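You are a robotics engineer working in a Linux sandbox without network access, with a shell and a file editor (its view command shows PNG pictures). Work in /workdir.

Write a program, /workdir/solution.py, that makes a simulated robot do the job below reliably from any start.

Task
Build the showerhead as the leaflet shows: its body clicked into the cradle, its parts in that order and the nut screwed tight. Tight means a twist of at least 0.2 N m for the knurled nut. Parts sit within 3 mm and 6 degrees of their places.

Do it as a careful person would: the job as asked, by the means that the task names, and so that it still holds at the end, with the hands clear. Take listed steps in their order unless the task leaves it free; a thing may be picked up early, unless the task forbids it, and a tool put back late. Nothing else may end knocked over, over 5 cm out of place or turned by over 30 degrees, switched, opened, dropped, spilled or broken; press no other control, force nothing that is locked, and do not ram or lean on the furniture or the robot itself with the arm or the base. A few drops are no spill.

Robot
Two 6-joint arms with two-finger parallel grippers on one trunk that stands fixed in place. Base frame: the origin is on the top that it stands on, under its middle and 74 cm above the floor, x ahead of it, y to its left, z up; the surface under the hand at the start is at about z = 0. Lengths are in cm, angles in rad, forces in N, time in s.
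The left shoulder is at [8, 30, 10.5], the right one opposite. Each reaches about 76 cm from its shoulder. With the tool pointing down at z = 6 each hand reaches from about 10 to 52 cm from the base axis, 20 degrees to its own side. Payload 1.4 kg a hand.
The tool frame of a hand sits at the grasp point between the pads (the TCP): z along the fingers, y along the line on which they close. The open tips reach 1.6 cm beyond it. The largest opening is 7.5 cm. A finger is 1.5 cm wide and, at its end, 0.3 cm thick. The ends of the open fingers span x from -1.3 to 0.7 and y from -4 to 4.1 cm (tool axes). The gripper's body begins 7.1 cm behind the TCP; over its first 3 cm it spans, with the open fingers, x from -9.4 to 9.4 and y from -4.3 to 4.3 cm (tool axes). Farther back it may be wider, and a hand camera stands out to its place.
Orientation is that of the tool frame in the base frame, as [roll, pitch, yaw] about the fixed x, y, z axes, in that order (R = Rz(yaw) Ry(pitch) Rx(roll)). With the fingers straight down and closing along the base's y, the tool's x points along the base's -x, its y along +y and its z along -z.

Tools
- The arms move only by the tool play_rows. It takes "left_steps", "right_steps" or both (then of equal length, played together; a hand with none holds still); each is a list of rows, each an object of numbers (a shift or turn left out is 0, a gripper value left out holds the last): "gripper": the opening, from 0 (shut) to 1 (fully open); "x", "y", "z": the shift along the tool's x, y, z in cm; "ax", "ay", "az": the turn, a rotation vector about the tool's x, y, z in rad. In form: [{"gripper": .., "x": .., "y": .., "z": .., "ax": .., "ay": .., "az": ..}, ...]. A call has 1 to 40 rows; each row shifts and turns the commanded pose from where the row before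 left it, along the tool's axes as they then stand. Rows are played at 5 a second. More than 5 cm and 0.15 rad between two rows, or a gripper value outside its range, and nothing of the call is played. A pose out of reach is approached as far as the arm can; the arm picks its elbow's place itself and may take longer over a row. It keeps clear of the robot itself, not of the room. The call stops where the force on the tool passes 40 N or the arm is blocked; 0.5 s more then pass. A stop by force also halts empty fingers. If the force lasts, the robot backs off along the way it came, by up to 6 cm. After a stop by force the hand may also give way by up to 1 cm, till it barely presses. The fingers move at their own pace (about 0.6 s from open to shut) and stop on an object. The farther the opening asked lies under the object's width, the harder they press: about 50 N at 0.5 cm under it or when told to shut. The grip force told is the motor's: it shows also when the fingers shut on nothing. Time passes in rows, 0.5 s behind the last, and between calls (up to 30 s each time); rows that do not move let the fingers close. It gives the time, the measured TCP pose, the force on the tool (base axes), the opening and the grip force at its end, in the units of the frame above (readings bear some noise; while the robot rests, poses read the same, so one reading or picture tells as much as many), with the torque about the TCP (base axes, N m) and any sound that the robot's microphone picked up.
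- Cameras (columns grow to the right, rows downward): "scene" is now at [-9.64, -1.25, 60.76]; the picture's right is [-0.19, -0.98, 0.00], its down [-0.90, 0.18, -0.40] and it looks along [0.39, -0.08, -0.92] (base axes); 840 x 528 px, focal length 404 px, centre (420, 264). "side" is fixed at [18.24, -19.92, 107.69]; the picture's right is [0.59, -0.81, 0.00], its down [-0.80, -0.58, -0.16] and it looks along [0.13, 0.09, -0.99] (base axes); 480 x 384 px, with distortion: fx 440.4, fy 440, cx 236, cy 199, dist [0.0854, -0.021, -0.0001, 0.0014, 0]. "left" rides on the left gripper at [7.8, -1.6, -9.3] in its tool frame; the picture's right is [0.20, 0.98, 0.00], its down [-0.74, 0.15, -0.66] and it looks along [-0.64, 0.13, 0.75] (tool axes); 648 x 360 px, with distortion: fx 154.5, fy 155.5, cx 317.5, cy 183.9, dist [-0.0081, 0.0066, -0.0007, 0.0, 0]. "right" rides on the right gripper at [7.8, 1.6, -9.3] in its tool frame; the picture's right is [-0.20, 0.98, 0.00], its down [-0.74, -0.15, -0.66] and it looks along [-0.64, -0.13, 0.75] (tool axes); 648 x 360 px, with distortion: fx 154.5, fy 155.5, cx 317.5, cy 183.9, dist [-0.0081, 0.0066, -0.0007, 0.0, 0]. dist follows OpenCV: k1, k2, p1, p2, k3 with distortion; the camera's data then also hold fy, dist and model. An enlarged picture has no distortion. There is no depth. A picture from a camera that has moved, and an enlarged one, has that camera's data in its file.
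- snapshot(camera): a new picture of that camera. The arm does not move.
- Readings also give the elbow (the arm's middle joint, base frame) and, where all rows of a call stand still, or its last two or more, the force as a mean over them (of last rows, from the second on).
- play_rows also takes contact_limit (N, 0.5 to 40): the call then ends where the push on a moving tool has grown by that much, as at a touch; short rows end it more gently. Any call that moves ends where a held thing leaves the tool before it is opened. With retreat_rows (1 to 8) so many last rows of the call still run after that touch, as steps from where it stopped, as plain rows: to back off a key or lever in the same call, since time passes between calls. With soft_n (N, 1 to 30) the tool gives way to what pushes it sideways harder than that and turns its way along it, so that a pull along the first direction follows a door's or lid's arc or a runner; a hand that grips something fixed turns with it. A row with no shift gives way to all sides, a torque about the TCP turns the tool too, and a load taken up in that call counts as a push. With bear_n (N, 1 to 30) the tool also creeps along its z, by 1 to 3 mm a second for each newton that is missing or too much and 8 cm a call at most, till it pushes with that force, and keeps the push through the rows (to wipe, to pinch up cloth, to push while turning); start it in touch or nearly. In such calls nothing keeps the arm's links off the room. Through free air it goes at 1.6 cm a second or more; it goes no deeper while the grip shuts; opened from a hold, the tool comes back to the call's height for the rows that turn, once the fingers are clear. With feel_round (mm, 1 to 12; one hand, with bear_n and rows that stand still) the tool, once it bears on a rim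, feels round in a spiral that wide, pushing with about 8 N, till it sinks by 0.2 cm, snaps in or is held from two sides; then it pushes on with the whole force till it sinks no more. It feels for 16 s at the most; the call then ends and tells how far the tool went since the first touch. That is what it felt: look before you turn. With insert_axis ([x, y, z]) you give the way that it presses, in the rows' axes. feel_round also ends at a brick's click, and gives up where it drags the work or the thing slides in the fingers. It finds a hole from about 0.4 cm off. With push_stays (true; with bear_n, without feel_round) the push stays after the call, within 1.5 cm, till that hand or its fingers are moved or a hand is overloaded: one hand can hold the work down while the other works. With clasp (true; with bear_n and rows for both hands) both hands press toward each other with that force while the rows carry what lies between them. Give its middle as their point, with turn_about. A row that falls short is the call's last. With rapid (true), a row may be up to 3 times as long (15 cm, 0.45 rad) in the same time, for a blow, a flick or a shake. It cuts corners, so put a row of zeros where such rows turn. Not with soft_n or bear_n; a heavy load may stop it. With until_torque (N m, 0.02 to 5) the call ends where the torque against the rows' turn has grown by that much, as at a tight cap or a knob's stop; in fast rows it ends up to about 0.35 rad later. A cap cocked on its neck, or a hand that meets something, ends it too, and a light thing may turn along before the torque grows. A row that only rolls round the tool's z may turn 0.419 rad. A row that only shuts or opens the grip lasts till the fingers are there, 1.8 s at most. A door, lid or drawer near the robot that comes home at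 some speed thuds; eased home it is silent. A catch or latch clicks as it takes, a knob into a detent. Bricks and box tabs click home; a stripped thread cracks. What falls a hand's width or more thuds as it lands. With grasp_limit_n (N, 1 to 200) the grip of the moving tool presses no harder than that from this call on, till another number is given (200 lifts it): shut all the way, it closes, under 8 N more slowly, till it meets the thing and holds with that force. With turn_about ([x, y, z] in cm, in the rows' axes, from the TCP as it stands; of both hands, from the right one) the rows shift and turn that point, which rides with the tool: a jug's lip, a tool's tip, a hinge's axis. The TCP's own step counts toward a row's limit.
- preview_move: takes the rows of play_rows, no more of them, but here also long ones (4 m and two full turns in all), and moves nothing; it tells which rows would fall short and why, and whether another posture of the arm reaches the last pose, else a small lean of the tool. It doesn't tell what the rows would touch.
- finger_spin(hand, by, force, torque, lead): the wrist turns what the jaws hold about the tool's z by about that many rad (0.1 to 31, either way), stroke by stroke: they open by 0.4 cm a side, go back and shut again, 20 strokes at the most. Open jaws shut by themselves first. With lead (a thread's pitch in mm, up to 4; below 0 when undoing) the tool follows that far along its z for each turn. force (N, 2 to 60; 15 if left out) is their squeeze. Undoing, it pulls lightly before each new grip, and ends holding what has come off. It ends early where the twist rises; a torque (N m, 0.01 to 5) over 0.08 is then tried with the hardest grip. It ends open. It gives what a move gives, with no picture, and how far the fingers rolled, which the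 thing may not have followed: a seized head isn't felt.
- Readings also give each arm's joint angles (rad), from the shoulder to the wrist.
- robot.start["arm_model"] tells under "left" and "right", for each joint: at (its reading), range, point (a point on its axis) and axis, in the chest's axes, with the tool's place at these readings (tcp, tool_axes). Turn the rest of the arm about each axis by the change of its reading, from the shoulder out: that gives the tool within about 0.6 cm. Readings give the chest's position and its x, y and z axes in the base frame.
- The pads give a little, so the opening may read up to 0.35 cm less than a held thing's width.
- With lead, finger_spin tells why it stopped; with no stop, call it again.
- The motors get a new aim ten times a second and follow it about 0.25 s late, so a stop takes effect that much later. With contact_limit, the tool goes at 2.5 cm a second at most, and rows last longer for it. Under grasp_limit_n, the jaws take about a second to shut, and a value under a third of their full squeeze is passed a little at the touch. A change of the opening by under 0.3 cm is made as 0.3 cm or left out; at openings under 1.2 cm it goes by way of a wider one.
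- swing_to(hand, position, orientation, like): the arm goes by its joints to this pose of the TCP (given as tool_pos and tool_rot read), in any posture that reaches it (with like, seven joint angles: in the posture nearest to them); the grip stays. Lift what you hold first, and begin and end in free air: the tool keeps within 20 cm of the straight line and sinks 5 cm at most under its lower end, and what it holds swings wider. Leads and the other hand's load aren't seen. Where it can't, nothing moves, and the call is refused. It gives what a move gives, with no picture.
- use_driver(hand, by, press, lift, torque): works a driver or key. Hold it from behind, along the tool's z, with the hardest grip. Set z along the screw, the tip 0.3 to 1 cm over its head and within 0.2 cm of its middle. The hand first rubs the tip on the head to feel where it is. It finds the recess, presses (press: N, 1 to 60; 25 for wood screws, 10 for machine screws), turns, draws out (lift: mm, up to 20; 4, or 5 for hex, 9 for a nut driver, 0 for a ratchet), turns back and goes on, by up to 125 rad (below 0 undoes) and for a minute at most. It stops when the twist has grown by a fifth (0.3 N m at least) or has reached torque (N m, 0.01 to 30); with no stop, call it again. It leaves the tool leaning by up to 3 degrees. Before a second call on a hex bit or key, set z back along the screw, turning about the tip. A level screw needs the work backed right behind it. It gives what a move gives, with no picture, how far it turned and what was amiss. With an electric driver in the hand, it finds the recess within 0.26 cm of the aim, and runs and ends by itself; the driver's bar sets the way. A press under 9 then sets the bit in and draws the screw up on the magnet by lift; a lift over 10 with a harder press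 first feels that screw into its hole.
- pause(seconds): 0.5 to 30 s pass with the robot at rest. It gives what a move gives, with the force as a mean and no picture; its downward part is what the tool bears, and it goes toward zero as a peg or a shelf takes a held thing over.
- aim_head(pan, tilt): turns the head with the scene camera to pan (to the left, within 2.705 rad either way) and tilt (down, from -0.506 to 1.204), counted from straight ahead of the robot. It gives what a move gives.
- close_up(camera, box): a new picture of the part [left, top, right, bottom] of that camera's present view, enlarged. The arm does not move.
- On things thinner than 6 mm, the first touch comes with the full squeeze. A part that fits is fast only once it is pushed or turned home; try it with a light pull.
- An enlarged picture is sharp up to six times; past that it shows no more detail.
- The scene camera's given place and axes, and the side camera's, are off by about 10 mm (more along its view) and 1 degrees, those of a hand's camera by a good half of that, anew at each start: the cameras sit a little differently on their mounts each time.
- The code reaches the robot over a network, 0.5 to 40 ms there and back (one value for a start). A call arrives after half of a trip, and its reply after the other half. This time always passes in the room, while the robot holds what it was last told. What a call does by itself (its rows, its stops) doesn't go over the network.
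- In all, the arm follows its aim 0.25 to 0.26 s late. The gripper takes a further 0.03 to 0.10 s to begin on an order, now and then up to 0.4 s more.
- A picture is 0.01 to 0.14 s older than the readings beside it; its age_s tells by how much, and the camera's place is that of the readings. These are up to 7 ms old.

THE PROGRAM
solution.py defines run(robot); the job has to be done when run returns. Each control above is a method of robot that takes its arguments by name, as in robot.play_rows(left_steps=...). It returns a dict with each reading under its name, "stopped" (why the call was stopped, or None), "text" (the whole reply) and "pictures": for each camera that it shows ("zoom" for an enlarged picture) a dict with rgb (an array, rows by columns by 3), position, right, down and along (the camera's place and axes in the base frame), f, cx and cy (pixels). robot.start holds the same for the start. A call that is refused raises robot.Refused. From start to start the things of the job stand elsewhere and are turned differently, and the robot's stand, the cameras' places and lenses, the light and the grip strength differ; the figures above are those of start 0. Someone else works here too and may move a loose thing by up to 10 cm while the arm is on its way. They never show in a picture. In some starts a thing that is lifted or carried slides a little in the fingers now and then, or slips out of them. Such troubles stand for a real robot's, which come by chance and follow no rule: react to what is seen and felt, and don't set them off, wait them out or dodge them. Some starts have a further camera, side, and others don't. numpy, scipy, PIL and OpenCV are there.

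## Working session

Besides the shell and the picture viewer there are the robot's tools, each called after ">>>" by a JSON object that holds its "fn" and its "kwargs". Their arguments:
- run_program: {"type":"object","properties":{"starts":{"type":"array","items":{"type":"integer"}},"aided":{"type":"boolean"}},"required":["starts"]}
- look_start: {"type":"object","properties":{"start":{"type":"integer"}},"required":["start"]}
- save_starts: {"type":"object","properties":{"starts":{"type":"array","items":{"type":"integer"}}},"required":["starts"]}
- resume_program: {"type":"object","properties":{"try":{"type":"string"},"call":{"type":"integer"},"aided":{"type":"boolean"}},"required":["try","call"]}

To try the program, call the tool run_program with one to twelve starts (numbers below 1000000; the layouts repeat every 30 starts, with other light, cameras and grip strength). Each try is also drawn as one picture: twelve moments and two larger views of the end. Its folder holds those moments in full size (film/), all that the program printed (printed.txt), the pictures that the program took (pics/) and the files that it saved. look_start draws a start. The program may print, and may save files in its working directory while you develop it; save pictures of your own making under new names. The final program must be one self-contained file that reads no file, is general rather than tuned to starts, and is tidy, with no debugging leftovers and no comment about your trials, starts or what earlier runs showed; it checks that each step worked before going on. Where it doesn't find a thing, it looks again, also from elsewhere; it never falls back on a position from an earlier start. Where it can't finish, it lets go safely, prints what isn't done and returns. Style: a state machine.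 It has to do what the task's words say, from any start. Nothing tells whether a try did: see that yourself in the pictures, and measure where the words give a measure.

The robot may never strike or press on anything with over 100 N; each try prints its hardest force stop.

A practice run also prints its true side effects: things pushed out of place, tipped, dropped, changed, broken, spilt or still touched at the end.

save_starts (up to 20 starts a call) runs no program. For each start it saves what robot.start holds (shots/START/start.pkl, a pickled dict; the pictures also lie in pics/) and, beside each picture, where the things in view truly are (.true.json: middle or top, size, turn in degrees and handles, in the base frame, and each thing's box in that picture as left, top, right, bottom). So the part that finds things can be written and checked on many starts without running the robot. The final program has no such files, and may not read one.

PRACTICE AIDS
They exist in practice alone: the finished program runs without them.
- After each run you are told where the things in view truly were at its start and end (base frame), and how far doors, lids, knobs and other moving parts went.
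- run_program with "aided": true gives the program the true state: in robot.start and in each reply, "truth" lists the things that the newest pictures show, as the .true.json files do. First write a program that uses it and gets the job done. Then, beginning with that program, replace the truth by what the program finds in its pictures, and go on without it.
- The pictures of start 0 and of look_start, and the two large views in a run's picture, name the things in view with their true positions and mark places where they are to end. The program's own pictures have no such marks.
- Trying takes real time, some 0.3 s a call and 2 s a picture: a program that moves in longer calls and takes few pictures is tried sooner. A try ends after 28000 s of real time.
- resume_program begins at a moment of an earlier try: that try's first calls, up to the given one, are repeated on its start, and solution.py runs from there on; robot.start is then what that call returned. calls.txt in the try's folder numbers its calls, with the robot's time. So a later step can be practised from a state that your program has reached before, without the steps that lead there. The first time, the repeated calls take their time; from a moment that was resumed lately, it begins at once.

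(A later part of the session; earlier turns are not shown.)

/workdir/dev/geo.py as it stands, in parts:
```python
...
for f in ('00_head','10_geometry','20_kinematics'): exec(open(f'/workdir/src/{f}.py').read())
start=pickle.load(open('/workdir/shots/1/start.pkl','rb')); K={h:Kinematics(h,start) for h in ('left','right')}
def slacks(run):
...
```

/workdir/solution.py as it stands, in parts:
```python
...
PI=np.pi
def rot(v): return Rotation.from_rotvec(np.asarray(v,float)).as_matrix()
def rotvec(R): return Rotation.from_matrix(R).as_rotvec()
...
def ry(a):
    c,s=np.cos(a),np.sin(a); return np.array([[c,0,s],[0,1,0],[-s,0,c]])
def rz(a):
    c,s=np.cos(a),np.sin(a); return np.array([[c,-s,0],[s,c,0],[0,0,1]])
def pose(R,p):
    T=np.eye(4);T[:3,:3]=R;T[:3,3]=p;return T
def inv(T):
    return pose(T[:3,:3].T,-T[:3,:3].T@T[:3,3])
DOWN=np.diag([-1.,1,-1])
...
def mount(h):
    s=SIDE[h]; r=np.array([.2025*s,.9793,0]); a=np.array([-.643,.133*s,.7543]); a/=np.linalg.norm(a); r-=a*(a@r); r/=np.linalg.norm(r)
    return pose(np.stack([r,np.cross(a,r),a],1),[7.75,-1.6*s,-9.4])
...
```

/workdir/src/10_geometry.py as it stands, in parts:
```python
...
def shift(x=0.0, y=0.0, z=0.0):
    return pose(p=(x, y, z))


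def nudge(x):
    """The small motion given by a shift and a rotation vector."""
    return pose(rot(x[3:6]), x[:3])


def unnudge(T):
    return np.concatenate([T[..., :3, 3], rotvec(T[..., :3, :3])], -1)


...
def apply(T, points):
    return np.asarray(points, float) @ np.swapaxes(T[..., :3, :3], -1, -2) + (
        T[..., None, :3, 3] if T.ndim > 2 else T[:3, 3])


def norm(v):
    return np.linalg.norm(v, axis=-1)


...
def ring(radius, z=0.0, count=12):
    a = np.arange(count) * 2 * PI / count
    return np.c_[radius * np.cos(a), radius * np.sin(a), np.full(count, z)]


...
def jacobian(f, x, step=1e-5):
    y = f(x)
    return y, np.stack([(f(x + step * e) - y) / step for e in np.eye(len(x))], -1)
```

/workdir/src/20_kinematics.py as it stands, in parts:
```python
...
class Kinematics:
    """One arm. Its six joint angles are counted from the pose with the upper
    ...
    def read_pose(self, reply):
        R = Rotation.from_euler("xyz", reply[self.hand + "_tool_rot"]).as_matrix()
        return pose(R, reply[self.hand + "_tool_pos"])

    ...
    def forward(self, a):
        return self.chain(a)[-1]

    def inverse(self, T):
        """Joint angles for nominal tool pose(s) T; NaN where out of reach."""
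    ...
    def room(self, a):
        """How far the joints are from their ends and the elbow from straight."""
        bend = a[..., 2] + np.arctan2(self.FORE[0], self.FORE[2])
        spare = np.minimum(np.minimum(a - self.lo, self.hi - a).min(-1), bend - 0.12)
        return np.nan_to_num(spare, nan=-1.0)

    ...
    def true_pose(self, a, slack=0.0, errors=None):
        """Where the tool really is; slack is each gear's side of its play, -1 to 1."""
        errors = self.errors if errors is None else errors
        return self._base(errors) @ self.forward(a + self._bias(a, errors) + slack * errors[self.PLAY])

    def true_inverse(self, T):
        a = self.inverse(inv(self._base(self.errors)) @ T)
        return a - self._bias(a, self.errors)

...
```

```bash
cd /workdir; cat > /tmp/a.py <<'E'
import pickle,numpy as np,sys
for f in ('00_head','10_geometry','20_kinematics'): exec(open(f'/workdir/src/{f}.py').read())
np.set_printoptions(precision=3,suppress=True,linewidth=200)
start=pickle.load(open('shots/1/start.pkl','rb'))
L=pickle.load(open(f'runs/009_start1/log.pkl','rb')); h='left'
k=Kinematics(h,start); C=k.read_pose(L[0][2]); 
for n,kw,r in L[1:]:
    if n!='play_rows' or h+'_steps' not in kw: continue
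    for row in kw[h+'_steps']: C=C@nudge([row.get(x,0) for x in('x','y','z','ax','ay','az')])
    a=k.inverse(k.read_pose(r)); print(C[:3,3],k.inverse(C),(k.inverse(C)-a)*1e3,r['stopped'],[l for l in r['text'].split('\n') if not l.startswith(('left_','right_','chest','head','clock'))], [x for x in r if x not in L[0][2]])
E
python /tmp/a.py
```

```text
[48.8 32.8  9. ] [ 0.065  0.65  -0.486 -0.336  0.    -0.   ] [  6.325  19.52  -16.202 -19.376  10.648 -12.44 ] None ["left joints allow a turn about the tool's z of: [2.094, -2.094]"] ['left_mean force', 'right_mean force', "left joints allow a turn about the tool's z of", 'cams', 'wall']
[48.8 32.8  4.5] [ 0.065  0.653 -0.311 -0.513  0.    -0.   ] [  5.889  17.102  17.436 -18.603  10.332 -11.943] None ["left joints allow a turn about the tool's z of: [2.094, -2.094]"] ['left_mean force', 'right_mean force', "left joints allow a turn about the tool's z of", 'cams', 'wall']
[50.796 32.931  4.5  ] [ 0.065  0.45   0.045 -0.966  0.     0.   ] [  6.406 -31.599  18.973 -20.451   8.218 -11.475] None ["left joints allow a turn about the tool's z of: [2.094, -2.094]"] ['left_mean force', 'right_mean force', "left joints allow a turn about the tool's z of", 'cams', 'wall']
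[50.796 32.931 10.   ] [ 0.065  0.418 -0.129 -0.76   0.     0.   ] [  5.986 -22.152 -18.24   16.311   8.296 -11.048] None ["left joints allow a turn about the tool's z of: [2.094, -2.094]"] ['left_mean force', 'right_mean force', "left joints allow a turn about the tool's z of", 'cams', 'wall']
[46.2 10.9  9. ] [-0.444  0.662 -0.504 -0.386  0.    -0.   ] [ -0.728  23.459 -23.705  15.561   9.334  -5.076] None ["left joints allow a turn about the tool's z of: [2.094, -2.094]"] ['left_mean force', 'right_mean force', "left joints allow a turn about the tool's z of", 'cams', 'wall']
[46.2 10.9  4.5] [-0.444  0.663 -0.328 -0.563  0.     0.   ] [  1.729  15.585  18.485 -17.749   6.736  -7.458] None ["left joints allow a turn about the tool's z of: [2.094, -2.094]"] ['left_mean force', 'right_mean force', "left joints allow a turn about the tool's z of", 'cams', 'wall']
[48.006 10.042  4.5  ] [-0.444  0.466  0.039 -1.033  0.     0.   ] [  0.278 -29.488  15.609 -16.758   7.235  -9.876] None ["left joints allow a turn about the tool's z of: [2.094, -2.094]"] ['left_mean force', 'right_mean force', "left joints allow a turn about the tool's z of", 'cams', 'wall']
[48.006 10.042 10.   ] [-0.444  0.431 -0.131 -0.828  0.     0.   ] [  0.187 -24.212 -15.424  15.967   6.177  -8.007] None ["left joints allow a turn about the tool's z of: [2.094, -2.094]"] ['left_mean force', 'right_mean force', "left joints allow a turn about the tool's z of", 'cams', 'wall']
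[41.8 -4.7  9. ] [-0.77   0.702 -0.546 -0.571  0.     0.   ] [ -0.645  22.273 -18.241  15.048  11.834  -5.951] None ["left joints allow a turn about the tool's z of: [2.094, -2.094]"] ['left_mean force', 'right_mean force', "left joints allow a turn about the tool's z of", 'cams', 'wall']
[41.8 -4.7  4.5] [-0.77   0.704 -0.369 -0.749  0.    -0.   ] [ -0.856  19.458  18.781 -18.148  10.075  -7.571] None ["left joints allow a turn about the tool's z of: [2.094, -2.094]"] ['left_mean force', 'right_mean force', "left joints allow a turn about the tool's z of", 'cams', 'wall']
[43.236 -6.092  4.5  ] [-0.77   0.533  0.018 -1.266  0.     0.   ] [  0.855 -33.598  18.912 -23.177   4.905 -13.296] None ["left joints allow a turn about the tool's z of: [2.094, -2.094]"] ['left_mean force', 'right_mean force', "left joints allow a turn about the tool's z of", 'cams', 'wall']
[43.236 -6.092 10.   ] [-0.77   0.487 -0.136 -1.067  0.     0.   ] [ -0.152 -28.513 -11.977  13.612   6.669 -10.855] None ["left joints allow a turn about the tool's z of: [2.094, -2.094]"] ['left_mean force', 'right_mean force', "left joints allow a turn about the tool's z of", 'cams', 'wall']
[22.6  4.3  9. ] [-0.997  0.304  0.042 -0.346  0.     0.   ] [ -5.136 -26.133  16.877  12.192   7.618   8.43 ] None ["left joints allow a turn about the tool's z of: [2.094, -2.094]"] ['left_mean force', 'right_mean force', "left joints allow a turn about the tool's z of", 'cams', 'wall']
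[22.6  4.3  4.5] [-0.997  0.337  0.18  -0.517  0.     0.   ] [-1.469  7.994 12.045 -9.071  6.645  4.763] None ["left joints allow a turn about the tool's z of: [2.094, -2.094]"] ['left_mean force', 'right_mean force', "left joints allow a turn about the tool's z of", 'cams', 'wall']
[23.685  2.62   4.5  ] [-0.997  0.142  0.416 -0.858  0.     0.   ] [ -4.188 -21.075   4.729 -65.648  10.481  -0.506] None ["left joints allow a turn about the tool's z of: [2.094, -2.094]"] ['left_mean force', 'right_mean force', "left joints allow a turn about the tool's z of", 'cams', 'wall']
[23.685  2.62  10.   ] [-0.997  0.099  0.242 -0.64   0.     0.   ] [ -6.329 -10.824 -24.637  23.475  10.201  -1.321] None ["left joints allow a turn about the tool's z of: [2.094, -2.094]"] ['left_mean force', 'right_mean force', "left joints allow a turn about the tool's z of", 'cams', 'wall']
[15.3 -0.2  9. ] [-1.272  0.343 -0.01  -0.333  0.     0.   ] [ -1.335  19.557 -25.202  21.635   3.638   2.863] None ["left joints allow a turn about the tool's z of: [2.094, -2.094]"] ['left_mean force', 'right_mean force', "left joints allow a turn about the tool's z of", 'cams', 'wall']
[15.3 -0.2  4.5] [-1.272  0.374  0.129 -0.503  0.     0.   ] [ 0.53  17.549  8.789 -7.345  3.631  1.998] None ["left joints allow a turn about the tool's z of: [2.094, -2.094]"] ['left_mean force', 'right_mean force', "left joints allow a turn about the tool's z of", 'cams', 'wall']
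[15.889 -2.111  4.5  ] [-1.272  0.179  0.373 -0.852  0.     0.   ] [ -1.448 -21.286  12.87  -11.56    7.757  -2.907] None ["left joints allow a turn about the tool's z of: [2.094, -2.094]"] ['left_mean force', 'right_mean force', "left joints allow a turn about the tool's z of", 'cams', 'wall']
[15.889 -2.111 10.   ] [-1.272  0.136  0.199 -0.636  0.     0.   ] [ -4.212 -16.633 -21.044  17.68    8.521  -0.25 ] None ["left joints allow a turn about the tool's z of: [2.094, -2.094]"] ['left_mean force', 'right_mean force', "left joints allow a turn about the tool's z of", 'cams', 'wall']
[ 6.5 16.2  9. ] [-1.535 -0.344  0.677 -0.333  0.     0.   ] [-6.588 -9.382  9.731 16.624  3.722  7.599] None ["left joints allow a turn about the tool's z of: [2.094, -2.094]"] ['left_mean force', 'right_mean force', "left joints allow a turn about the tool's z of", 'cams', 'wall']
[ 6.5 16.2  4.5] [-1.535 -0.307  0.834 -0.527  0.     0.   ] [  -4.446   24.874   96.634 -119.527    3.604    5.458] None ["left hand out of reach, approached as far as the arm can: row 2 (row 2: the arm would meet the robot's body; short by 0.9 cm and 0.0 rad)", "left joints allow a turn about the tool's z of: [0.0, -0.698]"] ['left hand out of reach, approached as far as the arm can', "left joints allow a turn about the tool's z of", 'cams', 'wall']
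[ 6.572 14.201  4.5  ] [-1.535 -0.557  0.963 -0.706  0.     0.   ] [  -3.668 -223.286  223.481 -291.213    3.635    4.68 ] None ["left hand out of reach, approached as far as the arm can: row 1 (row 1: the arm would meet the robot's body; short by 0.4 cm and 0.07 rad)", "left joints allow a turn about the tool's z of: [0.0, -0.698]"] ['left hand out of reach, approached as far as the arm can', "left joints allow a turn about the tool's z of", 'cams', 'wall']
[ 6.572 14.201 10.   ] [-1.535 -0.571  0.75  -0.479  0.     0.   ] [  -5.831 -281.872  224.439 -235.591    3.64     6.844] None ["left joints allow a turn about the tool's z of: [2.269, -2.269]"] ['left_mean force', 'right_mean force', "left joints allow a turn about the tool's z of", 'cams', 'wall']
[54.2 22.1  9. ] [-0.162  0.694 -0.54  -0.534 -0.     0.   ] [  99.645 -127.753  382.245 -312.603 -298.337   -5.464] None ["left joints allow a turn about the tool's z of: [2.094, -2.094]"] ['left_mean force', 'right_mean force', "left joints allow a turn about the tool's z of", 'cams', 'wall']
[54.2 22.1  4.5] [-0.162  0.695 -0.362 -0.712 -0.     0.   ] [  76.84  -100.145  266.435 -274.43  -297.949   21.501] None ["left joints allow a turn about the tool's z of: [2.094, -2.094]"] ['left_mean force', 'right_mean force', "left joints allow a turn about the tool's z of", 'cams', 'wall']
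[56.174 21.777  4.5  ] [-0.162  0.518  0.023 -1.221 -0.     0.   ] [  73.914  -34.924  183.175 -235.196 -281.26   114.106] None ["left joints allow a turn about the tool's z of: [1.92, -2.269]"] ['left_mean force', 'right_mean force', "left joints allow a turn about the tool's z of", 'cams', 'wall']
[56.174 21.777 10.   ] [-0.162  0.475 -0.134 -1.02  -0.     0.   ] [  94.944  -82.117  225.963 -225.284 -281.955  106.506] None ["left joints allow a turn about the tool's z of: [1.92, -2.094]"] ['left_mean force', 'right_mean force', "left joints allow a turn about the tool's z of", 'cams', 'wall']
[39.8  29.38 11.34] [-0.011  0.436 -0.232 -0.197 -0.012  0.014] [ 161.643 -105.749  284.988 -137.093 -306.241  -88.7  ] None ['left hand out of reach, approached as far as the arm can: row 11 (row 11: joint 4 at its end (1 is at the shoulder); short by 1.6 cm and 0.07 rad)', "left joints allow a turn about the tool's z of: [2.269, -1.92]"] ['left hand out of reach, approached as far as the arm can', "left joints allow a turn about the tool's z of", 'cams', 'wall']
```

```bash
cd /workdir; cat > dev/m0.py <<'E'

import pickle, time
np.set_printoptions(precision=3,suppress=True,linewidth=200)
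class Rec:
    def __init__(s,robot): s.r=robot; s.log=[('start',{},{k:v for k,v in robot.start.items() if k!='pictures'})]; s.start=robot.start; s.Refused=robot.Refused
    def __getattr__(s,n):
        def f(**k):
            t=time.time(); r=getattr(s.r,n)(**k)
            e={a:b for a,b in r.items() if a!='pictures'}; e['cams']={c:{a:b for a,b in p.items() if a!='rgb'} for c,p in r['pictures'].items()}; e['wall']=time.time()-t
            s.log.append((n,k,e)); return r
        return f
    def save(s): pickle.dump(s.log,open('log.pkl','wb'))
ERR={'left':[-0.43008, 0.08559, -0.0713, 0.00231, -0.02432, -0.0, -0.00028, 0.01906, -0.00315, -0.01191, -0.00078, 0.00289, 0.2714, -0.25944, -0.45486, -0.00111, -0.00015, -0.00188, 0.00283, 0.00032, 0.00066, 0.00081, 0.00178, 0.00055, 0.00644, 0.01393],
'right':[-1.00248, -0.17923, -0.24015, -0.00108, -0.01278, 0.0, 0.00112, 0.00935, -0.01211, -0.02722, 0.00194, -0.01167, 0.36465, 0.18652, 0.56612, -0.01235, 0.00034, -0.00031, 0.00289, 0.00034, 0.00049, 0.00058, 0.00144, 0.00115, 0.00296, 0.01169]}
START0=PICKLED
def tool(p,yaw=0.,tilt=0.): return pose(rz(yaw)@ry(-tilt)@DOWN,p)
def notes(r): return [l for l in r['text'].split('\n') if not l.startswith(('left_','right_','chest','head','clock','left joints','right joints'))]
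KEYS=('x','y','z','ax','ay','az')
class Arm:
    def __init__(s,robot,h):
        s.r=robot; s.h=h; s.k=Kinematics(h,START0); s.k.errors=np.array(ERR[h]); s.slack=np.zeros(6)
        s.last=robot.start; s.a=s.k.inverse(s.k.read_pose(s.last)); s.C=s.k.read_pose(s.last); s.gain=np.ones((2,6)); s.verbose=False
    def take(s,r):
        a=s.k.inverse(s.k.read_pose(r)); s.slack=np.clip(s.slack-(a-s.a)/.003,-1,1); s.a=a; s.last=r
        if r['stopped'] or notes(r): print('  NOTE',r['stopped'],notes(r))
        return r
    @property
    def T(s): return s.k.true_pose(s.a,s.slack)
    @property
    def aim(s): return s.k.inverse(s.C)
    def band(s,a):
        re=26.4*np.sin(a[1]); rw=re+25.2*np.cos(a[1]+a[2]-.24)
        return np.array([6,3+21*abs(rw+.5*re)/50,18,15.5,16,12.5])*1e-3
    def play(s,aims,hold=2,grip=None,**k):
        rows=[]
        for a in aims:
            T=s.k.forward(a); d=unnudge(inv(s.C)@T); n=int(max(norm(d[:3])/4.8,norm(d[3:])/.145))+1
            a0=s.aim
            for i in range(1,n+1):
                T=s.k.forward(a0+(a-a0)*i/n); rows.append(dict(zip(KEYS,map(float,unnudge(inv(s.C)@T))))); s.C=T
        rows+=[{} for _ in range(hold)]
        if grip is not None: rows[0]['gripper']=grip
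        for i in range(0,len(rows),40):
            r=s.take(s.r.play_rows(**{s.h+'_steps':rows[i:i+40]},**k))
            if r['stopped']: break
        return r
    def follow(s,A,**k):
        A=np.array(A); d=np.diff(np.r_[[s.a],A],axis=0); tot=A[-1]-s.a
        dirn=np.clip(d/(.03*abs(d).max(1,keepdims=True)+1e-9),-1,1)
        return s.play([a+e*s.band(a)*.9 for a,e in zip(A,dirn)],**k)
    def joint(s,T,**k):
        a=s.k.true_inverse(T); assert s.k.room(a)>0.02,a
        n=int(max(abs(a-s.a).max()/.09,norm(T[:3,3]-s.T[:3,3])/3))+1
        return s.follow([s.a+(a-s.a)*i/n for i in range(1,n+1)],**k)
    def line(s,T,step=1.,**k):
        T0=s.T; d=T[:3,3]-T0[:3,3]; w=rotvec(T0[:3,:3].T@T[:3,:3]); n=int(max(norm(d)/step,norm(w)/.08))+1
        A=[s.k.true_inverse(pose(T0[:3,:3]@rot(w*i/n),T0[:3,3]+d*i/n)) for i in range(1,n+1)]
        assert min(s.k.room(a) for a in A)>0.01,A
        return s.follow(A,**k)
    def settle(s,T,tol=.03,n=10):
        lag=None; hist=[]; extra=np.zeros((2,6))
        for i in range(n):
            f=lambda a:np.r_[(X:=s.k.true_pose(a,s.slack))[:3,3]-T[:3,3],rotvec(X[:3,:3]@T[:3,:3].T)]
            e,J=jacobian(f,s.a); hist.append((round(norm(e[:3])*10,2),round(norm(e[3:])*1e3,1)))
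            if norm(e[:3])<tol and norm(e[3:])<.008: break
            if norm(e[3:])>.008: d=-np.linalg.solve(J,e); d[3:]*=abs(d[3:])>.003
            else: d=np.zeros(6)
            d[:3]=-np.linalg.solve(J[:3,:3],e[:3]+J[:3,3:]@d[3:])
            d[:3]*=abs(d[:3])*norm(J[:3,:3].T)>tol*.45
            sg=np.sign(d); ix=(sg>0).astype(int),np.arange(6); b=s.band(s.a); a0=s.a
            aim=s.a+d+sg*(b*.8+extra[ix]); aim[sg==0]=(s.a+np.clip(s.aim-s.a,-.5*b,.5*b))[sg==0]
            s.play([aim],hold=2)
            mv=s.a-a0; short=(d-mv)*sg; extra[ix]+=np.where((mv*sg<.0004)&(sg!=0),np.maximum(short,.1*b),short)
            if s.verbose: print('   want',d*1e3,'got',mv*1e3,'lag',(s.aim-s.a)*1e3)
        print('  settle',hist)
    def grip(s,g,**k): return s.take(s.r.play_rows(**{s.h+'_steps':[{'gripper':g},{},{}]},**k))
    def sync(s):
        r=s.last; s.take(s.r.swing_to(hand=s.h,position=r[s.h+'_tool_pos'],orientation=r[s.h+'_tool_rot'],like=r[s.h+'_joint angles'])); s.C=s.k.read_pose(r)
    def show(s,t=''):
        r=s.last; h=s.h; print(t,'t',r['clock'],'T',s.T[:3,3],'F',r.get(h+'_mean force',r[h+'_force']),'M',r[h+'_wrist_torque'],'w',r[h+'_gripper_width'],r[h+'_grip_force'],'lag',((s.aim-s.a)*1e3).round(1))
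    def zoom(s,c,r,z=(0,2)):
        M=s.T@s.k.mount(); d=apply(inv(M),np.r_[ring(r,z[0]),ring(r,z[1])]+[c[0],c[1],0]); u=[317.5,183.9]+155*d[:,:2]/np.maximum(d[:,2:],1)
        return s.r.close_up(camera=s.h,box=[int(x) for x in (*np.clip(u.min(0)-8,0,[600,320]),*np.clip(u.max(0)+8,40,[648,360]))])
def truth(robot,*names,box=None):
    r=robot.close_up(camera='scene',box=box) if box else robot.snapshot(camera='scene')
    t={x['name'].split()[-1]:x for x in r['truth']}
    for n in names: print('  TRUE',n,{k:v for k,v in t.get(n,{}).items() if k in('centre','yaw','tilt','foot_top_z')})
    return t
E
cat > dev/mk.py <<'E'
import sys,pickle,numpy as np
st=pickle.load(open('/workdir/shots/1/start.pkl','rb'))
def plain(x):
    if isinstance(x,dict): return {k:plain(v) for k,v in x.items() if k not in('rgb','text','truth')}
    if isinstance(x,np.ndarray): return x.tolist()
    return x
src=''.join(open(f'/workdir/src/{f}.py').read() for f in('00_head','10_geometry','20_kinematics'))+open('/workdir/dev/m0.py').read().replace('PICKLED',repr(plain(st)))+open(sys.argv[1]).read()
open('/workdir/solution.py','w').write(src)
E
cat > dev/e5.py <<'E'
def run(robot):
    robot=Rec(robot)
    try: go(robot)
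    finally: robot.save()
def go(robot):
    R=Arm(robot,'right'); R.sync(); R.show('sync')
    R.verbose=True
    T=tool([33,-45,5],-.4); R.joint(T,grip=0); R.show('there'); R.settle(T)
    for d in ([.1,0,0],[0,.1,0],[-.2,-.05,0.1],[.05,-.2,-.1]):
        T=shift(*d)@T; R.settle(T)
    R.verbose=False
    R.line(tool([33,-45,.5],-.4),step=.3,contact_limit=8); R.show('touch')
    r=R.take(robot.play_rows(right_steps=[{},{},{}])); R.show('still')
    R.C=R.k.read_pose(r)
    R.line(tool([33,-45,5],-.4)); R.show('up'); R.line(tool([33,-45,4],-.4)); R.show('down');R.sync()
    R.line(tool([33,-45,1.9],-.4)); R.settle(tool([33,-45,1.9],-.4)); R.show('near')
    for z in (1.7,1.5,1.3,1.0,.7): R.line(tool([33,-45,z],-.4),hold=3); R.show('z %.1f'%z)
    R.line(tool([33,-45,12],-.4)); R.grip(.4)
    cup=np.array([45.63,-26.94]); hd=np.radians(-145)
    for yaw in (hd+PI,hd+PI/2):
        T=tool([*cup,5.6],yaw)@shift(-.15,0,0)
        R.joint(shift(z=5)@T); R.settle(shift(z=5)@T,.05); R.line(T); R.settle(T,.05); R.zoom(cup,6,(0,7))
        R.grip(0); R.show('gripped'); truth(robot,'body')
        R.line(shift(z=3)@T); R.show('lifted'); truth(robot,'body');R.zoom(cup,6,(0,7))
        R.line(shift(0,-4,3)@T); R.line(shift(z=3)@T); truth(robot,'body')
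        R.line(T,step=.5); R.show('down'); R.grip(.4); R.line(shift(z=5)@T); t=truth(robot,'body')['body']
        hd=np.radians(t['yaw']); cup=np.array(t['centre'][:2])+7.6*np.array([np.cos(hd),np.sin(hd)])*-1*-1*(-1); print(cup)
E
python dev/mk.py dev/e5.py; python -c "
import numpy as np
hd=np.radians(-145); print(np.array([39.4,-31.3])-7.6*np.array([np.cos(hd),np.sin(hd)]))"; python -m py_compile solution.py
```

```text
[ 45.62555554 -26.94081908]
```

>>> {"fn": "run_program", "kwargs": {"starts": [1], "aided": true}}

```text
start 1: the program crashed; ended at 71 s after 55 calls; force stops 0; side effects: none; picture: runs/010_start1/film.png
truly, at the start (base frame, cm): mesh strainer middle [6.5, 16.2, 0.4], turned -173.0 degrees; pleated filter middle [54.2, 22.1, 0.5], turned -55.0 degrees; bead cartridge middle [15.3, -0.2, 0.5], turned -121.0 degrees; spray rotor middle [48.8, 32.8, 0.4], turned 5.0 degrees; spindle seal middle [22.6, 4.3, 0.4], turned 35.0 degrees; spray plate middle [46.2, 10.9, 0.8], turned -170.0 degrees; showerhead body middle [39.4, -31.3, 3.5], turned -145.0 degrees; knurled nut middle [41.8, -4.7, 0.7], turned 174.0 degrees; showerhead leaflet middle [65.5, -6.9, 13.3], turned -88.0 degrees
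truly, at the end (base frame, cm): mesh strainer middle [6.5, 16.2, 0.4], turned -173.0 degrees; pleated filter middle [54.2, 22.1, 0.5], turned -55.0 degrees; bead cartridge middle [15.3, -0.2, 0.5], turned -121.0 degrees; spray rotor middle [48.8, 32.8, 0.4], turned 5.0 degrees; spindle seal middle [22.6, 4.3, 0.4], turned 35.0 degrees; spray plate middle [46.2, 10.9, 0.8], turned -170.0 degrees; showerhead body middle [39.4, -31.3, 3.5], turned -145.0 degrees; knurled nut middle [41.8, -4.7, 0.7], turned 174.0 degrees; showerhead leaflet middle [65.5, -6.9, 13.3], turned -88.0 degrees
]
  NOTE stopped in row 17 (right hand): the force on the tool changed by as much as was asked; the commanded pose now lies on the row's line, as far along as the tool got ["stopped in row 17 (right hand): the force on the tool changed by as much as was asked; the commanded pose now lies on the row's line, as far along as the tool got"]
touch t 51.9 T [ 32.909 -45.09    1.644] F [0.4, 0.3, 1.2] M [-0.12, -0.11, 0.01] w 0.0 38.2 lag [  5.   32.8  41.6 -57.    9.9   3.1]
still t 53.0 T [ 32.909 -45.09    1.653] F [-0.18, -0.07, 1.04] M [0.0, -0.07, -0.01] w 0.0 38.2 lag [  5.   32.9  41.8 -57.3   9.9   3.1]
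up t 54.7 T [ 32.821 -45.03    4.64 ] F [-0.63, -0.45, -3.3] M [-0.07, -0.03, -0.01] w 0.0 37.8 lag [  5.5 -27.9 -17.8  12.3   7.8   2.9]
down t 55.9 T [ 32.964 -45.134   3.976] F [4.71, -3.17, 0.91] M [0.03, 0.02, 0.01] w 0.0 38.5 lag [  3.2 -14.8  16.4 -12.8  -3.5   6.8]
  settle [(np.float64(1.15), np.float64(3.6)), (np.float64(0.24), np.float64(1.2))]
near t 59.3 T [ 33.02  -44.987   1.896] F [-4.52, 1.11, -0.1] M [-0.01, 0.1, 0.01] w 0.0 37.8 lag [  4.   14.  -11.9  -9.5   8.   -0. ]
z 1.7 t 60.6 T [ 32.981 -44.958   1.759] F [0.44, 0.88, 2.77] M [-0.04, 0.12, -0.02] w 0.0 37.8 lag [ -3.3  19.8  14.6 -14.4  12.8   9.3]
z 1.5 t 62.0 T [ 33.001 -44.997   1.618] F [-0.02, -0.54, 4.64] M [0.08, 0.02, 0.09] w 0.0 38.0 lag [  3.4  19.6  17.3 -16.6 -12.1 -11. ]
z 1.3 t 63.3 T [ 33.03  -44.98    1.595] F [1.49, -0.18, 6.86] M [-0.05, 0.07, -0.04] w 0.0 38.5 lag [ -3.9  20.9  23.1 -24.   12.8   8.6]
z 1.0 t 64.7 T [ 33.023 -45.003   1.585] F [1.23, -0.85, 8.09] M [0.09, -0.01, 0.04] w 0.0 38.1 lag [  2.3  25.2  29.3 -34.1 -12.1  -3.1]
z 0.7 t 66.0 T [ 33.028 -44.979   1.558] F [3.3, -0.49, 10.32] M [-0.06, 0.09, -0.05] w 0.0 38.0 lag [ -3.9  29.2  35.  -44.2  12.8  10.9]
Traceback (most recent call last):
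  File "solution.py", line 318, in run
    try: go(robot)
         ~~^^^^^^^
  File "solution.py", line 337, in go
    R.joint(shift(z=5)@T); R.settle(shift(z=5)@T,.05); R.line(T); R.settle(T,.05); R.zoom(cup,6,(0,7))
    ~~~~~~~^^^^^^^^^^^^^^
  File "solution.py", line 279, in joint
    a=s.k.true_inverse(T); assert s.k.room(a)>0.02,a
                                  ^^^^^^^^^^^^^^^^
AssertionError: [ 0.129  0.755 -0.701 -0.011  0.001  0.492]
```

```bash
cd /workdir; sed 's/np.float64//g' runs/010_start1/printed.txt | head -50; cat runs/010_start1/calls.txt | tail -22
```

```text
sync t 0.8 T [ 39.673 -29.42   12.212] F [-0.6, -0.4, -0.1] M [0.02, 0.02, 0.0] w 7.49 0.0 lag [-1.  -0.  -0.4  0.4  0.  -1. ]
there t 3.1 T [ 32.886 -44.976   4.699] F [6.8, -3.29, 0.62] M [0.1, 0.04, -0.06] w 0.0 38.0 lag [ -2.5 -23.7  11.1 -10.9 -11.2   9.5]
   want [ 1.02  -8.729 -2.129  0.     0.    -0.   ] got [ 3.62  -0.818  0.686 -1.855  0.206 -0.61 ] lag [  2.2   -23.406 -17.215  -5.895  -8.206   6.86 ]
   want [ 0.778 -9.351 -1.085  0.     0.     0.   ] got [ 1.593 -8.002  0.138 -1.259 -1.144 -1.555] lag [  1.385 -24.746 -18.438  -4.636  -6.856   7.805]
   want [ 1.129 -2.259 -0.     0.     0.     0.   ] got [ 0.235 -6.687  1.218 -1.503  0.608 -0.213] lag [  2.279 -20.236 -10.218  -3.133  -7.464   6.463]
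   want [ 0.937  8.868 -6.649  7.18   0.     0.   ] got [-0.583  3.564 -3.654  6.234  1.457  0.563] lag [  3.8    20.635 -22.011  13.346  -8.921   5.687]
   want [ 0.616  4.053 -1.617  0.     0.     0.   ] got [-0.305  5.839 -3.807 -1.038 -0.098  0.301] lag [  4.72   18.895 -19.821   8.788  -7.902   5.386]
   want [ 0.677 -2.165  2.591  0.     0.     0.   ] got [ 0.767 -2.221  2.273 -0.063 -0.049  1.232] lag [  4.631 -20.22   14.717   7.813  -7.853   4.154]
   want [ 0.769 -0.     0.748  0.     0.     0.   ] got [ 0.562 -0.484  3.16  -0.678 -0.152 -0.568] lag [ 4.838 -9.151 12.305  8.428 -7.701  4.723]
   want [ 0.742 -0.    -1.385  0.     0.     0.   ] got [-0.069 -0.394 -0.711 -0.888  0.171  0.076] lag [  5.648  -8.757 -20.495   8.638  -7.873   4.647]
  settle [((3.22), (8.9)), ((3.11), (6.9)), ((0.79), (3.6)), ((1.04), (9.6)), ((0.94), (4.5)), ((0.7), (3.3)), ((0.33), (3.5)), ((0.6), (2.2)), ((0.28), (3.4))]
   want [ 2.149  1.843 -3.479  0.     0.     0.   ] got [ 0.457  2.207 -1.811  1.601 -0.155 -0.464] lag [  6.492  15.038 -16.068   6.149  -7.717   5.111]
   want [ 1.867  0.896 -3.178  0.     0.     0.   ] got [-0.185  0.648 -3.388  0.746  0.166  0.192] lag [  8.544  15.313 -15.859   5.403  -7.883   4.919]
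   want [ 1.842  0.796 -0.834  0.     0.     0.   ] got [ 6.289  0.138 -0.407 -0.821 -0.937  0.714] lag [  4.096  15.984 -16.285   6.224  -6.947   4.205]
   want [-3.958  3.525 -3.839  4.314  0.    -0.   ] got [-5.48   1.852 -2.3    5.513  0.537  0.461] lag [ -3.278  18.933 -17.823  11.202  -7.484   3.744]
   want [-3.863  2.449 -2.454  0.     0.     0.   ] got [-0.864  2.654  0.2   -1.847 -0.038 -1.138] lag [ -6.276  18.751 -20.478   9.597  -7.447   4.882]
   want [-3.584 -1.37  -1.232  0.     0.     0.   ] got [-3.513 -0.525 -8.355  2.811 -0.494  0.535] lag [ -6.348 -16.34  -13.354   4.939  -6.952   4.347]
   want [0.    0.998 4.798 0.    0.    0.   ] got [-0.642 -0.298  3.113  0.265  0.749 -0.369] lag [-2.358 20.086 16.086  4.675 -7.701  4.716]
   want [0.521 1.484 1.931 0.    0.    0.   ] got [ 3.578  3.58   2.655 -1.238 -0.362 -1.596] lag [ 1.039 18.623 15.363  5.913 -7.339  6.312]
   want [ 0.    -2.767  0.634  0.     0.     0.   ] got [-0.509 -1.413  1.568 -0.16  -0.024  0.508] lag [  1.548 -17.729  14.429   6.073  -7.315   5.742]
   want [ 0.    -1.621 -0.77   0.     0.     0.   ] got [ 0.716 -0.868 -0.463 -0.673  0.115  1.291] lag [  0.832 -18.464 -13.661   6.746  -7.43    4.451]
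  settle [((1.18), (3.4)), ((1.15), (2.2)), ((0.63), (3.4)), ((1.26), (8.2)), ((1.38), (7.4)), ((1.38), (6.7)), ((1.95), (5.4)), ((1.07), (3.0)), ((0.71), (3.9)), ((0.72), (4.1))]
   want [ 3.282 -2.465  1.913  0.     0.     0.   ] got [ 2.366 -0.796  1.115 -0.403 -0.98  -0.365] lag [  5.715 -17.173  15.198   7.149  -6.45    4.816]
   want [ 3.283 -2.008  1.178  0.     0.     0.   ] got [ 0.398  0.632 -0.847  2.278  0.748  1.592] lag [  8.6   -19.802  17.222   4.871  -7.198   3.225]
   want [ 2.847 -1.144  0.     0.     0.     0.   ] got [ 5.251 -0.048  0.065  0.074  1.008 -0.251] lag [  6.196 -20.906   8.935   4.797  -8.206   3.476]
   want [-3.348 -1.016 -0.    -0.     0.    -4.695] got [-5.826 -0.145 -1.022  1.109 -0.849 -3.17 ] lag [ -2.322 -22.618   9.957   3.688  -7.151 -11.524]
   want [-2.526 -0.    -0.     0.     0.     0.   ] got [ 0.427  0.281  0.023 -0.469 -1.973 -0.425] lag [-5.275 -9.969  8.977  4.157 -5.178 -5.825]
   want [-1.909 -0.583  0.     0.     0.     0.   ] got [-1.265 -0.369  0.098  0.515  2.93   1.261] lag [ -5.919 -23.903   8.879   3.642  -8.108  -7.086]
   want [-1.903  0.    -0.     0.     0.     0.   ] got [-0.912  0.142  0.211 -0.343  0.051 -1.087] lag [-6.91  -9.83   8.669  3.986 -8.051 -5.163]
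   want [-1.098 -0.    -0.     0.     0.     0.   ] got [0. 0. 0. 0. 0. 0.] lag [-8.008 -9.688  8.669  3.986 -8.    -5.163]
   want [-1.098 -0.    -0.     0.     0.     0.   ] got [-0.63  -0.915  0.869  0.04  -0.029  0.63 ] lag [-8.475 -8.773  7.799  3.945 -7.971 -5.793]
  settle [((1.18), (3.3)), ((1.12), (3.6)), ((0.95), (5.4)), ((0.91), (9.6)), ((0.8), (7.8)), ((0.62), (8.0)), ((0.61), (7.6)), ((0.38), (6.3)), ((0.38), (6.3)), ((0.29), (6.1))]
   want [-4.659 -7.249  5.574  0.     0.     0.   ] got [-2.331 -0.734  1.437 -0.791 -1.012  0.331] lag [ -7.128 -22.004  18.537   4.736  -6.959  -6.124]
   want [-2.039 -7.091  4.83   0.     0.     0.   ] got [-1.612 -4.177  7.963  0.214 -0.273 -1.403] lag [ -7.556 -24.907  15.404   4.523  -6.686  -4.721]
   want [-0.482 -3.01  -3.297 -0.     0.     0.   ] got [ 0.388  0.165 -1.865  1.598 -1.077  1.611] lag [ -8.426 -28.023 -15.832   2.925  -5.608  -6.332]
   want [-0.    -4.467 -0.    -3.094  0.     0.   ] got [ 0.741 -6.634  2.243 -6.562  0.976 -0.698] lag [ -3.741 -25.862 -11.243  -8.932  -6.584  -5.552]
  settle [((2.22), (6.1)), ((1.69), (4.9)), ((1.93), (8.1)), ((1.58), (8.3)), ((0.18), (3.4))]
   want [-5.359  7.736 -5.849  0.     0.     0.   ] got [-1.375  2.061 -0.777  0.631 -1.141 -0.631] lag [ -8.784  21.027 -19.473  -8.381  -5.443  -4.922]
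   want [-4.816  6.314 -5.685  0.     0.     0.   ] got [-4.774  8.323 -3.877  2.605  0.366  0.746] lag [ -8.826  19.04  -21.281 -10.355  -5.809  -5.667]
   want [-0.     0.    -4.416  0.     0.     0.   ] got [ 0.355 -2.243 -4.197 -2.619 -0.253  0.679] lag [ -3.355  11.911 -21.5    -5.131  -5.556  -6.347]
   want [0.    0.    1.541 0.    0.    0.   ] got [ 0.483  0.402  5.047 -0.451 -0.365 -1.499] lag [-3.483  9.257 10.894 -4.68  -5.191 -4.751]
   want [ 0.    -0.    -2.348  0.     0.     0.   ] got [-0.355  1.304 -2.638  1.33  -0.016  0.355] lag [ -2.645   7.952 -21.21   -6.01   -5.176  -5.106]
   want [ 0.    -0.547 -1.147  0.     0.     0.   ] got [-0.02  -1.761 -1.924 -1.297  0.424  0.038] lag [ -2.624 -14.253 -20.432  -4.713  -5.6    -5.144]
   want [-0.     0.     1.442  0.     0.     0.   ] got [-0.254  1.268 -0.515  1.311  0.775  1.246] lag [ -2.37  -10.926  12.85   -6.024  -6.374  -6.389]
   want [-0.    -0.     0.893  0.     0.     0.   ] got [-0.13  -0.328  0.458 -0.131 -0.005  0.129] lag [-2.24  -9.339 13.285 -5.893 -6.369 -6.379]
  settle [((2.41), (3.4)), ((2.15), (3.1)), ((1.57), (7.9)), ((0.64), (5.2)), ((0.89), (6.1)), ((0.54), (5.9)), ((0.56), (5.7)), ((0.3), (4.5)), ((0.24), (4.4))]
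  NOTE stopped in row 17 (right hand): the force on the tool changed by as much as was asked; the commanded pose now lies on the row's line, as far along as the tool got ["stopped in row 17 (right hand): the force on the tool changed by as much as was asked; the commanded pose now lies on the row's line, as far along as the tool got"]
touch t 51.9 T [ 32.909 -45.09    1.644] F [0.4, 0.3, 1.2] M [-0.12, -0.11, 0.01] w 0.0 38.2 lag [  5.   32.8  41.6 -57.    9.9   3.1]
still t 53.0 T [ 32.909 -45.09    1.653] F [-0.18, -0.07, 1.04] M [0.0, -0.07, -0.01] w 0.0 38.2 lag [  5.   32.9  41.8 -57.3   9.9   3.1]
up t 54.7 T [ 32.821 -45.03    4.64 ] F [-0.63, -0.45, -3.3] M [-0.07, -0.03, -0.01] w 0.0 37.8 lag [  5.5 -27.9 -17.8  12.3   7.8   2.9]
34 39.7 s play_rows
35 40.8 s play_rows
36 41.9 s play_rows
37 43.1 s play_rows
38 44.2 s play_rows
39 45.4 s play_rows
40 46.5 s play_rows
41 47.7 s play_rows
42 51.9 s play_rows
43 53.0 s play_rows
44 54.7 s play_rows
45 55.9 s play_rows
46 56.6 s swing_to
47 58.2 s play_rows
48 59.3 s play_rows
49 60.6 s play_rows
50 62.0 s play_rows
51 63.3 s play_rows
52 64.7 s play_rows
53 66.0 s play_rows
54 69.2 s play_rows
55 70.9 s play_rows
```

```bash
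cd /workdir; python - <<'E'
s=open('dev/m0.py').read()
s=s.replace("hist.append((round(norm(e[:3])*10,2),round(norm(e[3:])*1e3,1)))","hist.append('%.2f/%.0f'%(norm(e[:3])*10,norm(e[3:])*1e3))").replace("print('  settle',hist)","print('  settle',*hist)").replace("def settle(s,T,tol=.03,n=10)","def settle(s,T,tol=.06,n=8)").replace("norm(e[3:])<.008","norm(e[3:])<.015").replace("norm(e[3:])>.008","norm(e[3:])>.015")
open('dev/m0.py','w').write(s)
E
cat > dev/e5.py <<'E'
def run(robot):
    robot=Rec(robot)
    try: go(robot)
    finally: robot.save()
def go(robot):
    R=Arm(robot,'right'); R.sync(); R.grip(.4)
    cup=np.array([45.63,-26.94]); hd=np.radians(-145); box=[520,140,660,270]
    def pad(p,yaw,tilt): return tool(p,yaw,tilt)@shift(-.15,0,-1.05)
    for dy,z,tilt in ((PI,4.4,.2),(PI/2,4.4,.0),(PI,6,.2)):
        T=pad([*cup,z],hd+dy,tilt); up=shift(z=9-z)@T
        R.joint(up); R.settle(up,.1); R.line(T); R.settle(T,.1); R.zoom(cup,6,(0,7))
        R.grip(0); R.show('gripped'); truth(robot,'body',box=box)
        R.line(shift(z=3)@T); R.show('lifted'); truth(robot,'body',box=box);R.zoom(cup,6,(0,7))
        R.line(shift(-3,-4,3)@T); R.line(shift(z=3)@T); truth(robot,'body',box=box)
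        R.line(T,step=.5); R.show('down'); R.grip(.4); R.line(up); t=truth(robot,'body',box=box)['body']
        hd=np.radians(t['yaw']); cup=np.array(t['centre'][:2])-7.6*np.array([np.cos(hd),np.sin(hd)]); print(cup)
    R.grip(.6); e=np.array([np.cos(hd),np.sin(hd)])
    for dist in (11.,):
        T=pad([*(cup+dist*e),1.1],hd+PI,0); up=shift(z=7)@T
        R.joint(up); R.line(T); R.settle(T,.1); R.zoom(cup,6,(0,7))
        R.grip(0); R.show('gripped'); truth(robot,'body',box=box)
        R.line(shift(z=3)@T); R.show('lifted'); truth(robot,'body',box=box);R.zoom(cup,6,(0,7))
        R.line(shift(-3,-4,3)@T); R.line(shift(z=3)@T); truth(robot,'body',box=box)
        R.line(T,step=.5); R.show('down'); R.grip(.6); R.line(up); t=truth(robot,'body',box=box)['body']
E
python dev/mk.py dev/e5.py
```

```text
(no output)
```

>>> {"fn": "run_program", "kwargs": {"starts": [1], "aided": true}}

```text
start 1: the program ran to its end; ended at 87 s after 73 calls; force stops 0; side effects: none; picture: runs/011_start1/film.png
truly, at the start (base frame, cm): mesh strainer middle [6.5, 16.2, 0.4], turned -173.0 degrees; pleated filter middle [54.2, 22.1, 0.5], turned -55.0 degrees; bead cartridge middle [15.3, -0.2, 0.5], turned -121.0 degrees; spray rotor middle [48.8, 32.8, 0.4], turned 5.0 degrees; spindle seal middle [22.6, 4.3, 0.4], turned 35.0 degrees; spray plate middle [46.2, 10.9, 0.8], turned -170.0 degrees; showerhead body middle [39.4, -31.3, 3.5], turned -145.0 degrees; knurled nut middle [41.8, -4.7, 0.7], turned 174.0 degrees; showerhead leaflet middle [65.5, -6.9, 13.3], turned -88.0 degrees
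truly, at the end (base frame, cm): mesh strainer middle [6.5, 16.2, 0.4], turned -173.0 degrees; pleated filter middle [54.2, 22.1, 0.5], turned -55.0 degrees; bead cartridge middle [15.3, -0.2, 0.5], turned -121.0 degrees; spray rotor middle [48.8, 32.8, 0.4], turned 5.0 degrees; spindle seal middle [22.6, 4.3, 0.4], turned 35.0 degrees; spray plate middle [46.2, 10.9, 0.8], turned -170.0 degrees; showerhead body middle [38.7, -31.3, 3.5], turned -145.0 degrees; knurled nut middle [41.8, -4.7, 0.7], turned 174.0 degrees; showerhead leaflet middle [65.5, -6.9, 13.3], turned -88.0 degrees
.9     5.438] F [-1.66, -0.25, 3.06] M [-0.01, 0.1, -0.03] w 0.87 53.8 lag [  3.   24.2  10.4 -10.7  -9.3  -4.8]
  TRUE body {'centre': [39.2, -31.3, 3.5], 'yaw': -144.0, 'tilt': 0, 'foot_top_z': [0.0, 7.0]}
lifted t 32.9 T [ 45.494 -26.891   7.857] F [-10.14, -0.25, -4.55] M [0.12, -0.13, 0.09] w 0.87 54.1 lag [  2.5  17.7 -34.9  30.2 -11.7  -8. ]
  TRUE body {'centre': [39.4, -31.3, 5.9], 'yaw': -144.0, 'tilt': 0, 'foot_top_z': [2.4, 9.4]}
  TRUE body {'centre': [39.3, -31.2, 6.1], 'yaw': -144.0, 'tilt': 0, 'foot_top_z': [2.6, 9.6]}
down t 39.0 T [ 45.503 -26.855   5.442] F [0.99, -0.39, 4.3] M [-0.03, 0.06, 0.05] w 0.87 54.5 lag [  0.5  23.1  12.3 -11.5 -10.   -6.6]
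  TRUE body {'centre': [39.3, -31.2, 3.5], 'yaw': -144.0, 'tilt': 0, 'foot_top_z': [0.0, 7.0]}
[ 45.449 -26.733]
  settle 5.30/11 3.61/6 3.11/5 0.87/8
  settle 1.49/1 0.92/5
gripped t 54.4 T [ 45.435 -26.679   7.018] F [-4.88, -0.06, 0.06] M [-0.09, 0.0, -0.05] w 0.65 54.7 lag [ -7.1  10.  -14.8  -5.   10.2   8.5]
  TRUE body {'centre': [39.3, -31.1, 3.5], 'yaw': -144.0, 'tilt': 0, 'foot_top_z': [-0.1, 7.1]}
lifted t 56.2 T [ 45.236 -26.693   9.514] F [-9.36, -0.51, -5.03] M [0.04, -0.13, -0.09] w 0.65 54.3 lag [ -2.6  17.1 -34.   24.6   0.3  10.1]
  TRUE body {'centre': [39.1, -31.2, 6.1], 'yaw': -144.0, 'tilt': 1, 'foot_top_z': [2.5, 9.7]}
  TRUE body {'centre': [39.0, -31.2, 6.1], 'yaw': -144.0, 'tilt': 1, 'foot_top_z': [2.5, 9.7]}
down t 62.4 T [ 45.19  -26.815   6.994] F [5.17, -0.1, 3.67] M [-0.01, -0.02, 0.05] w 0.65 53.7 lag [  5.9   3.7  10.4 -16.8 -19.8  -1.2]
  TRUE body {'centre': [39.0, -31.2, 3.5], 'yaw': -144.0, 'tilt': 0, 'foot_top_z': [0.0, 7.0]}
[ 45.149 -26.733]
  settle 1.81/4 1.06/4 0.88/4
gripped t 74.5 T [ 36.383 -33.071   2.105] F [0.3, 0.85, -0.48] M [-0.05, 0.1, 0.01] w 2.47 53.7 lag [ -7.2 -17.   -8.4  -4.1  -6.5   3.6]
  TRUE body {'centre': [39.0, -31.1, 3.5], 'yaw': -145.0, 'tilt': 0, 'foot_top_z': [0.0, 7.0]}
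lifted t 76.3 T [ 35.902 -33.069   4.503] F [-0.31, 0.11, -5.74] M [0.0, 0.03, 0.01] w 2.47 53.8 lag [  0.5 -32.  -25.4   9.5 -13.4   3.1]
  TRUE body {'centre': [38.6, -31.1, 5.8], 'yaw': -145.0, 'tilt': 2, 'foot_top_z': [2.0, 9.7]}
  TRUE body {'centre': [38.6, -31.3, 6.2], 'yaw': -145.0, 'tilt': 1, 'foot_top_z': [2.5, 9.9]}
down t 82.7 T [ 36.093 -33.264   2.094] F [0.55, -1.06, 2.76] M [0.1, -0.14, -0.04] w 2.47 53.8 lag [  7.6  19.3   8.5 -15.6   1.7   3.1]
  TRUE body {'centre': [38.7, -31.3, 3.5], 'yaw': -145.0, 'tilt': 0, 'foot_top_z': [0.0, 7.0]}
```

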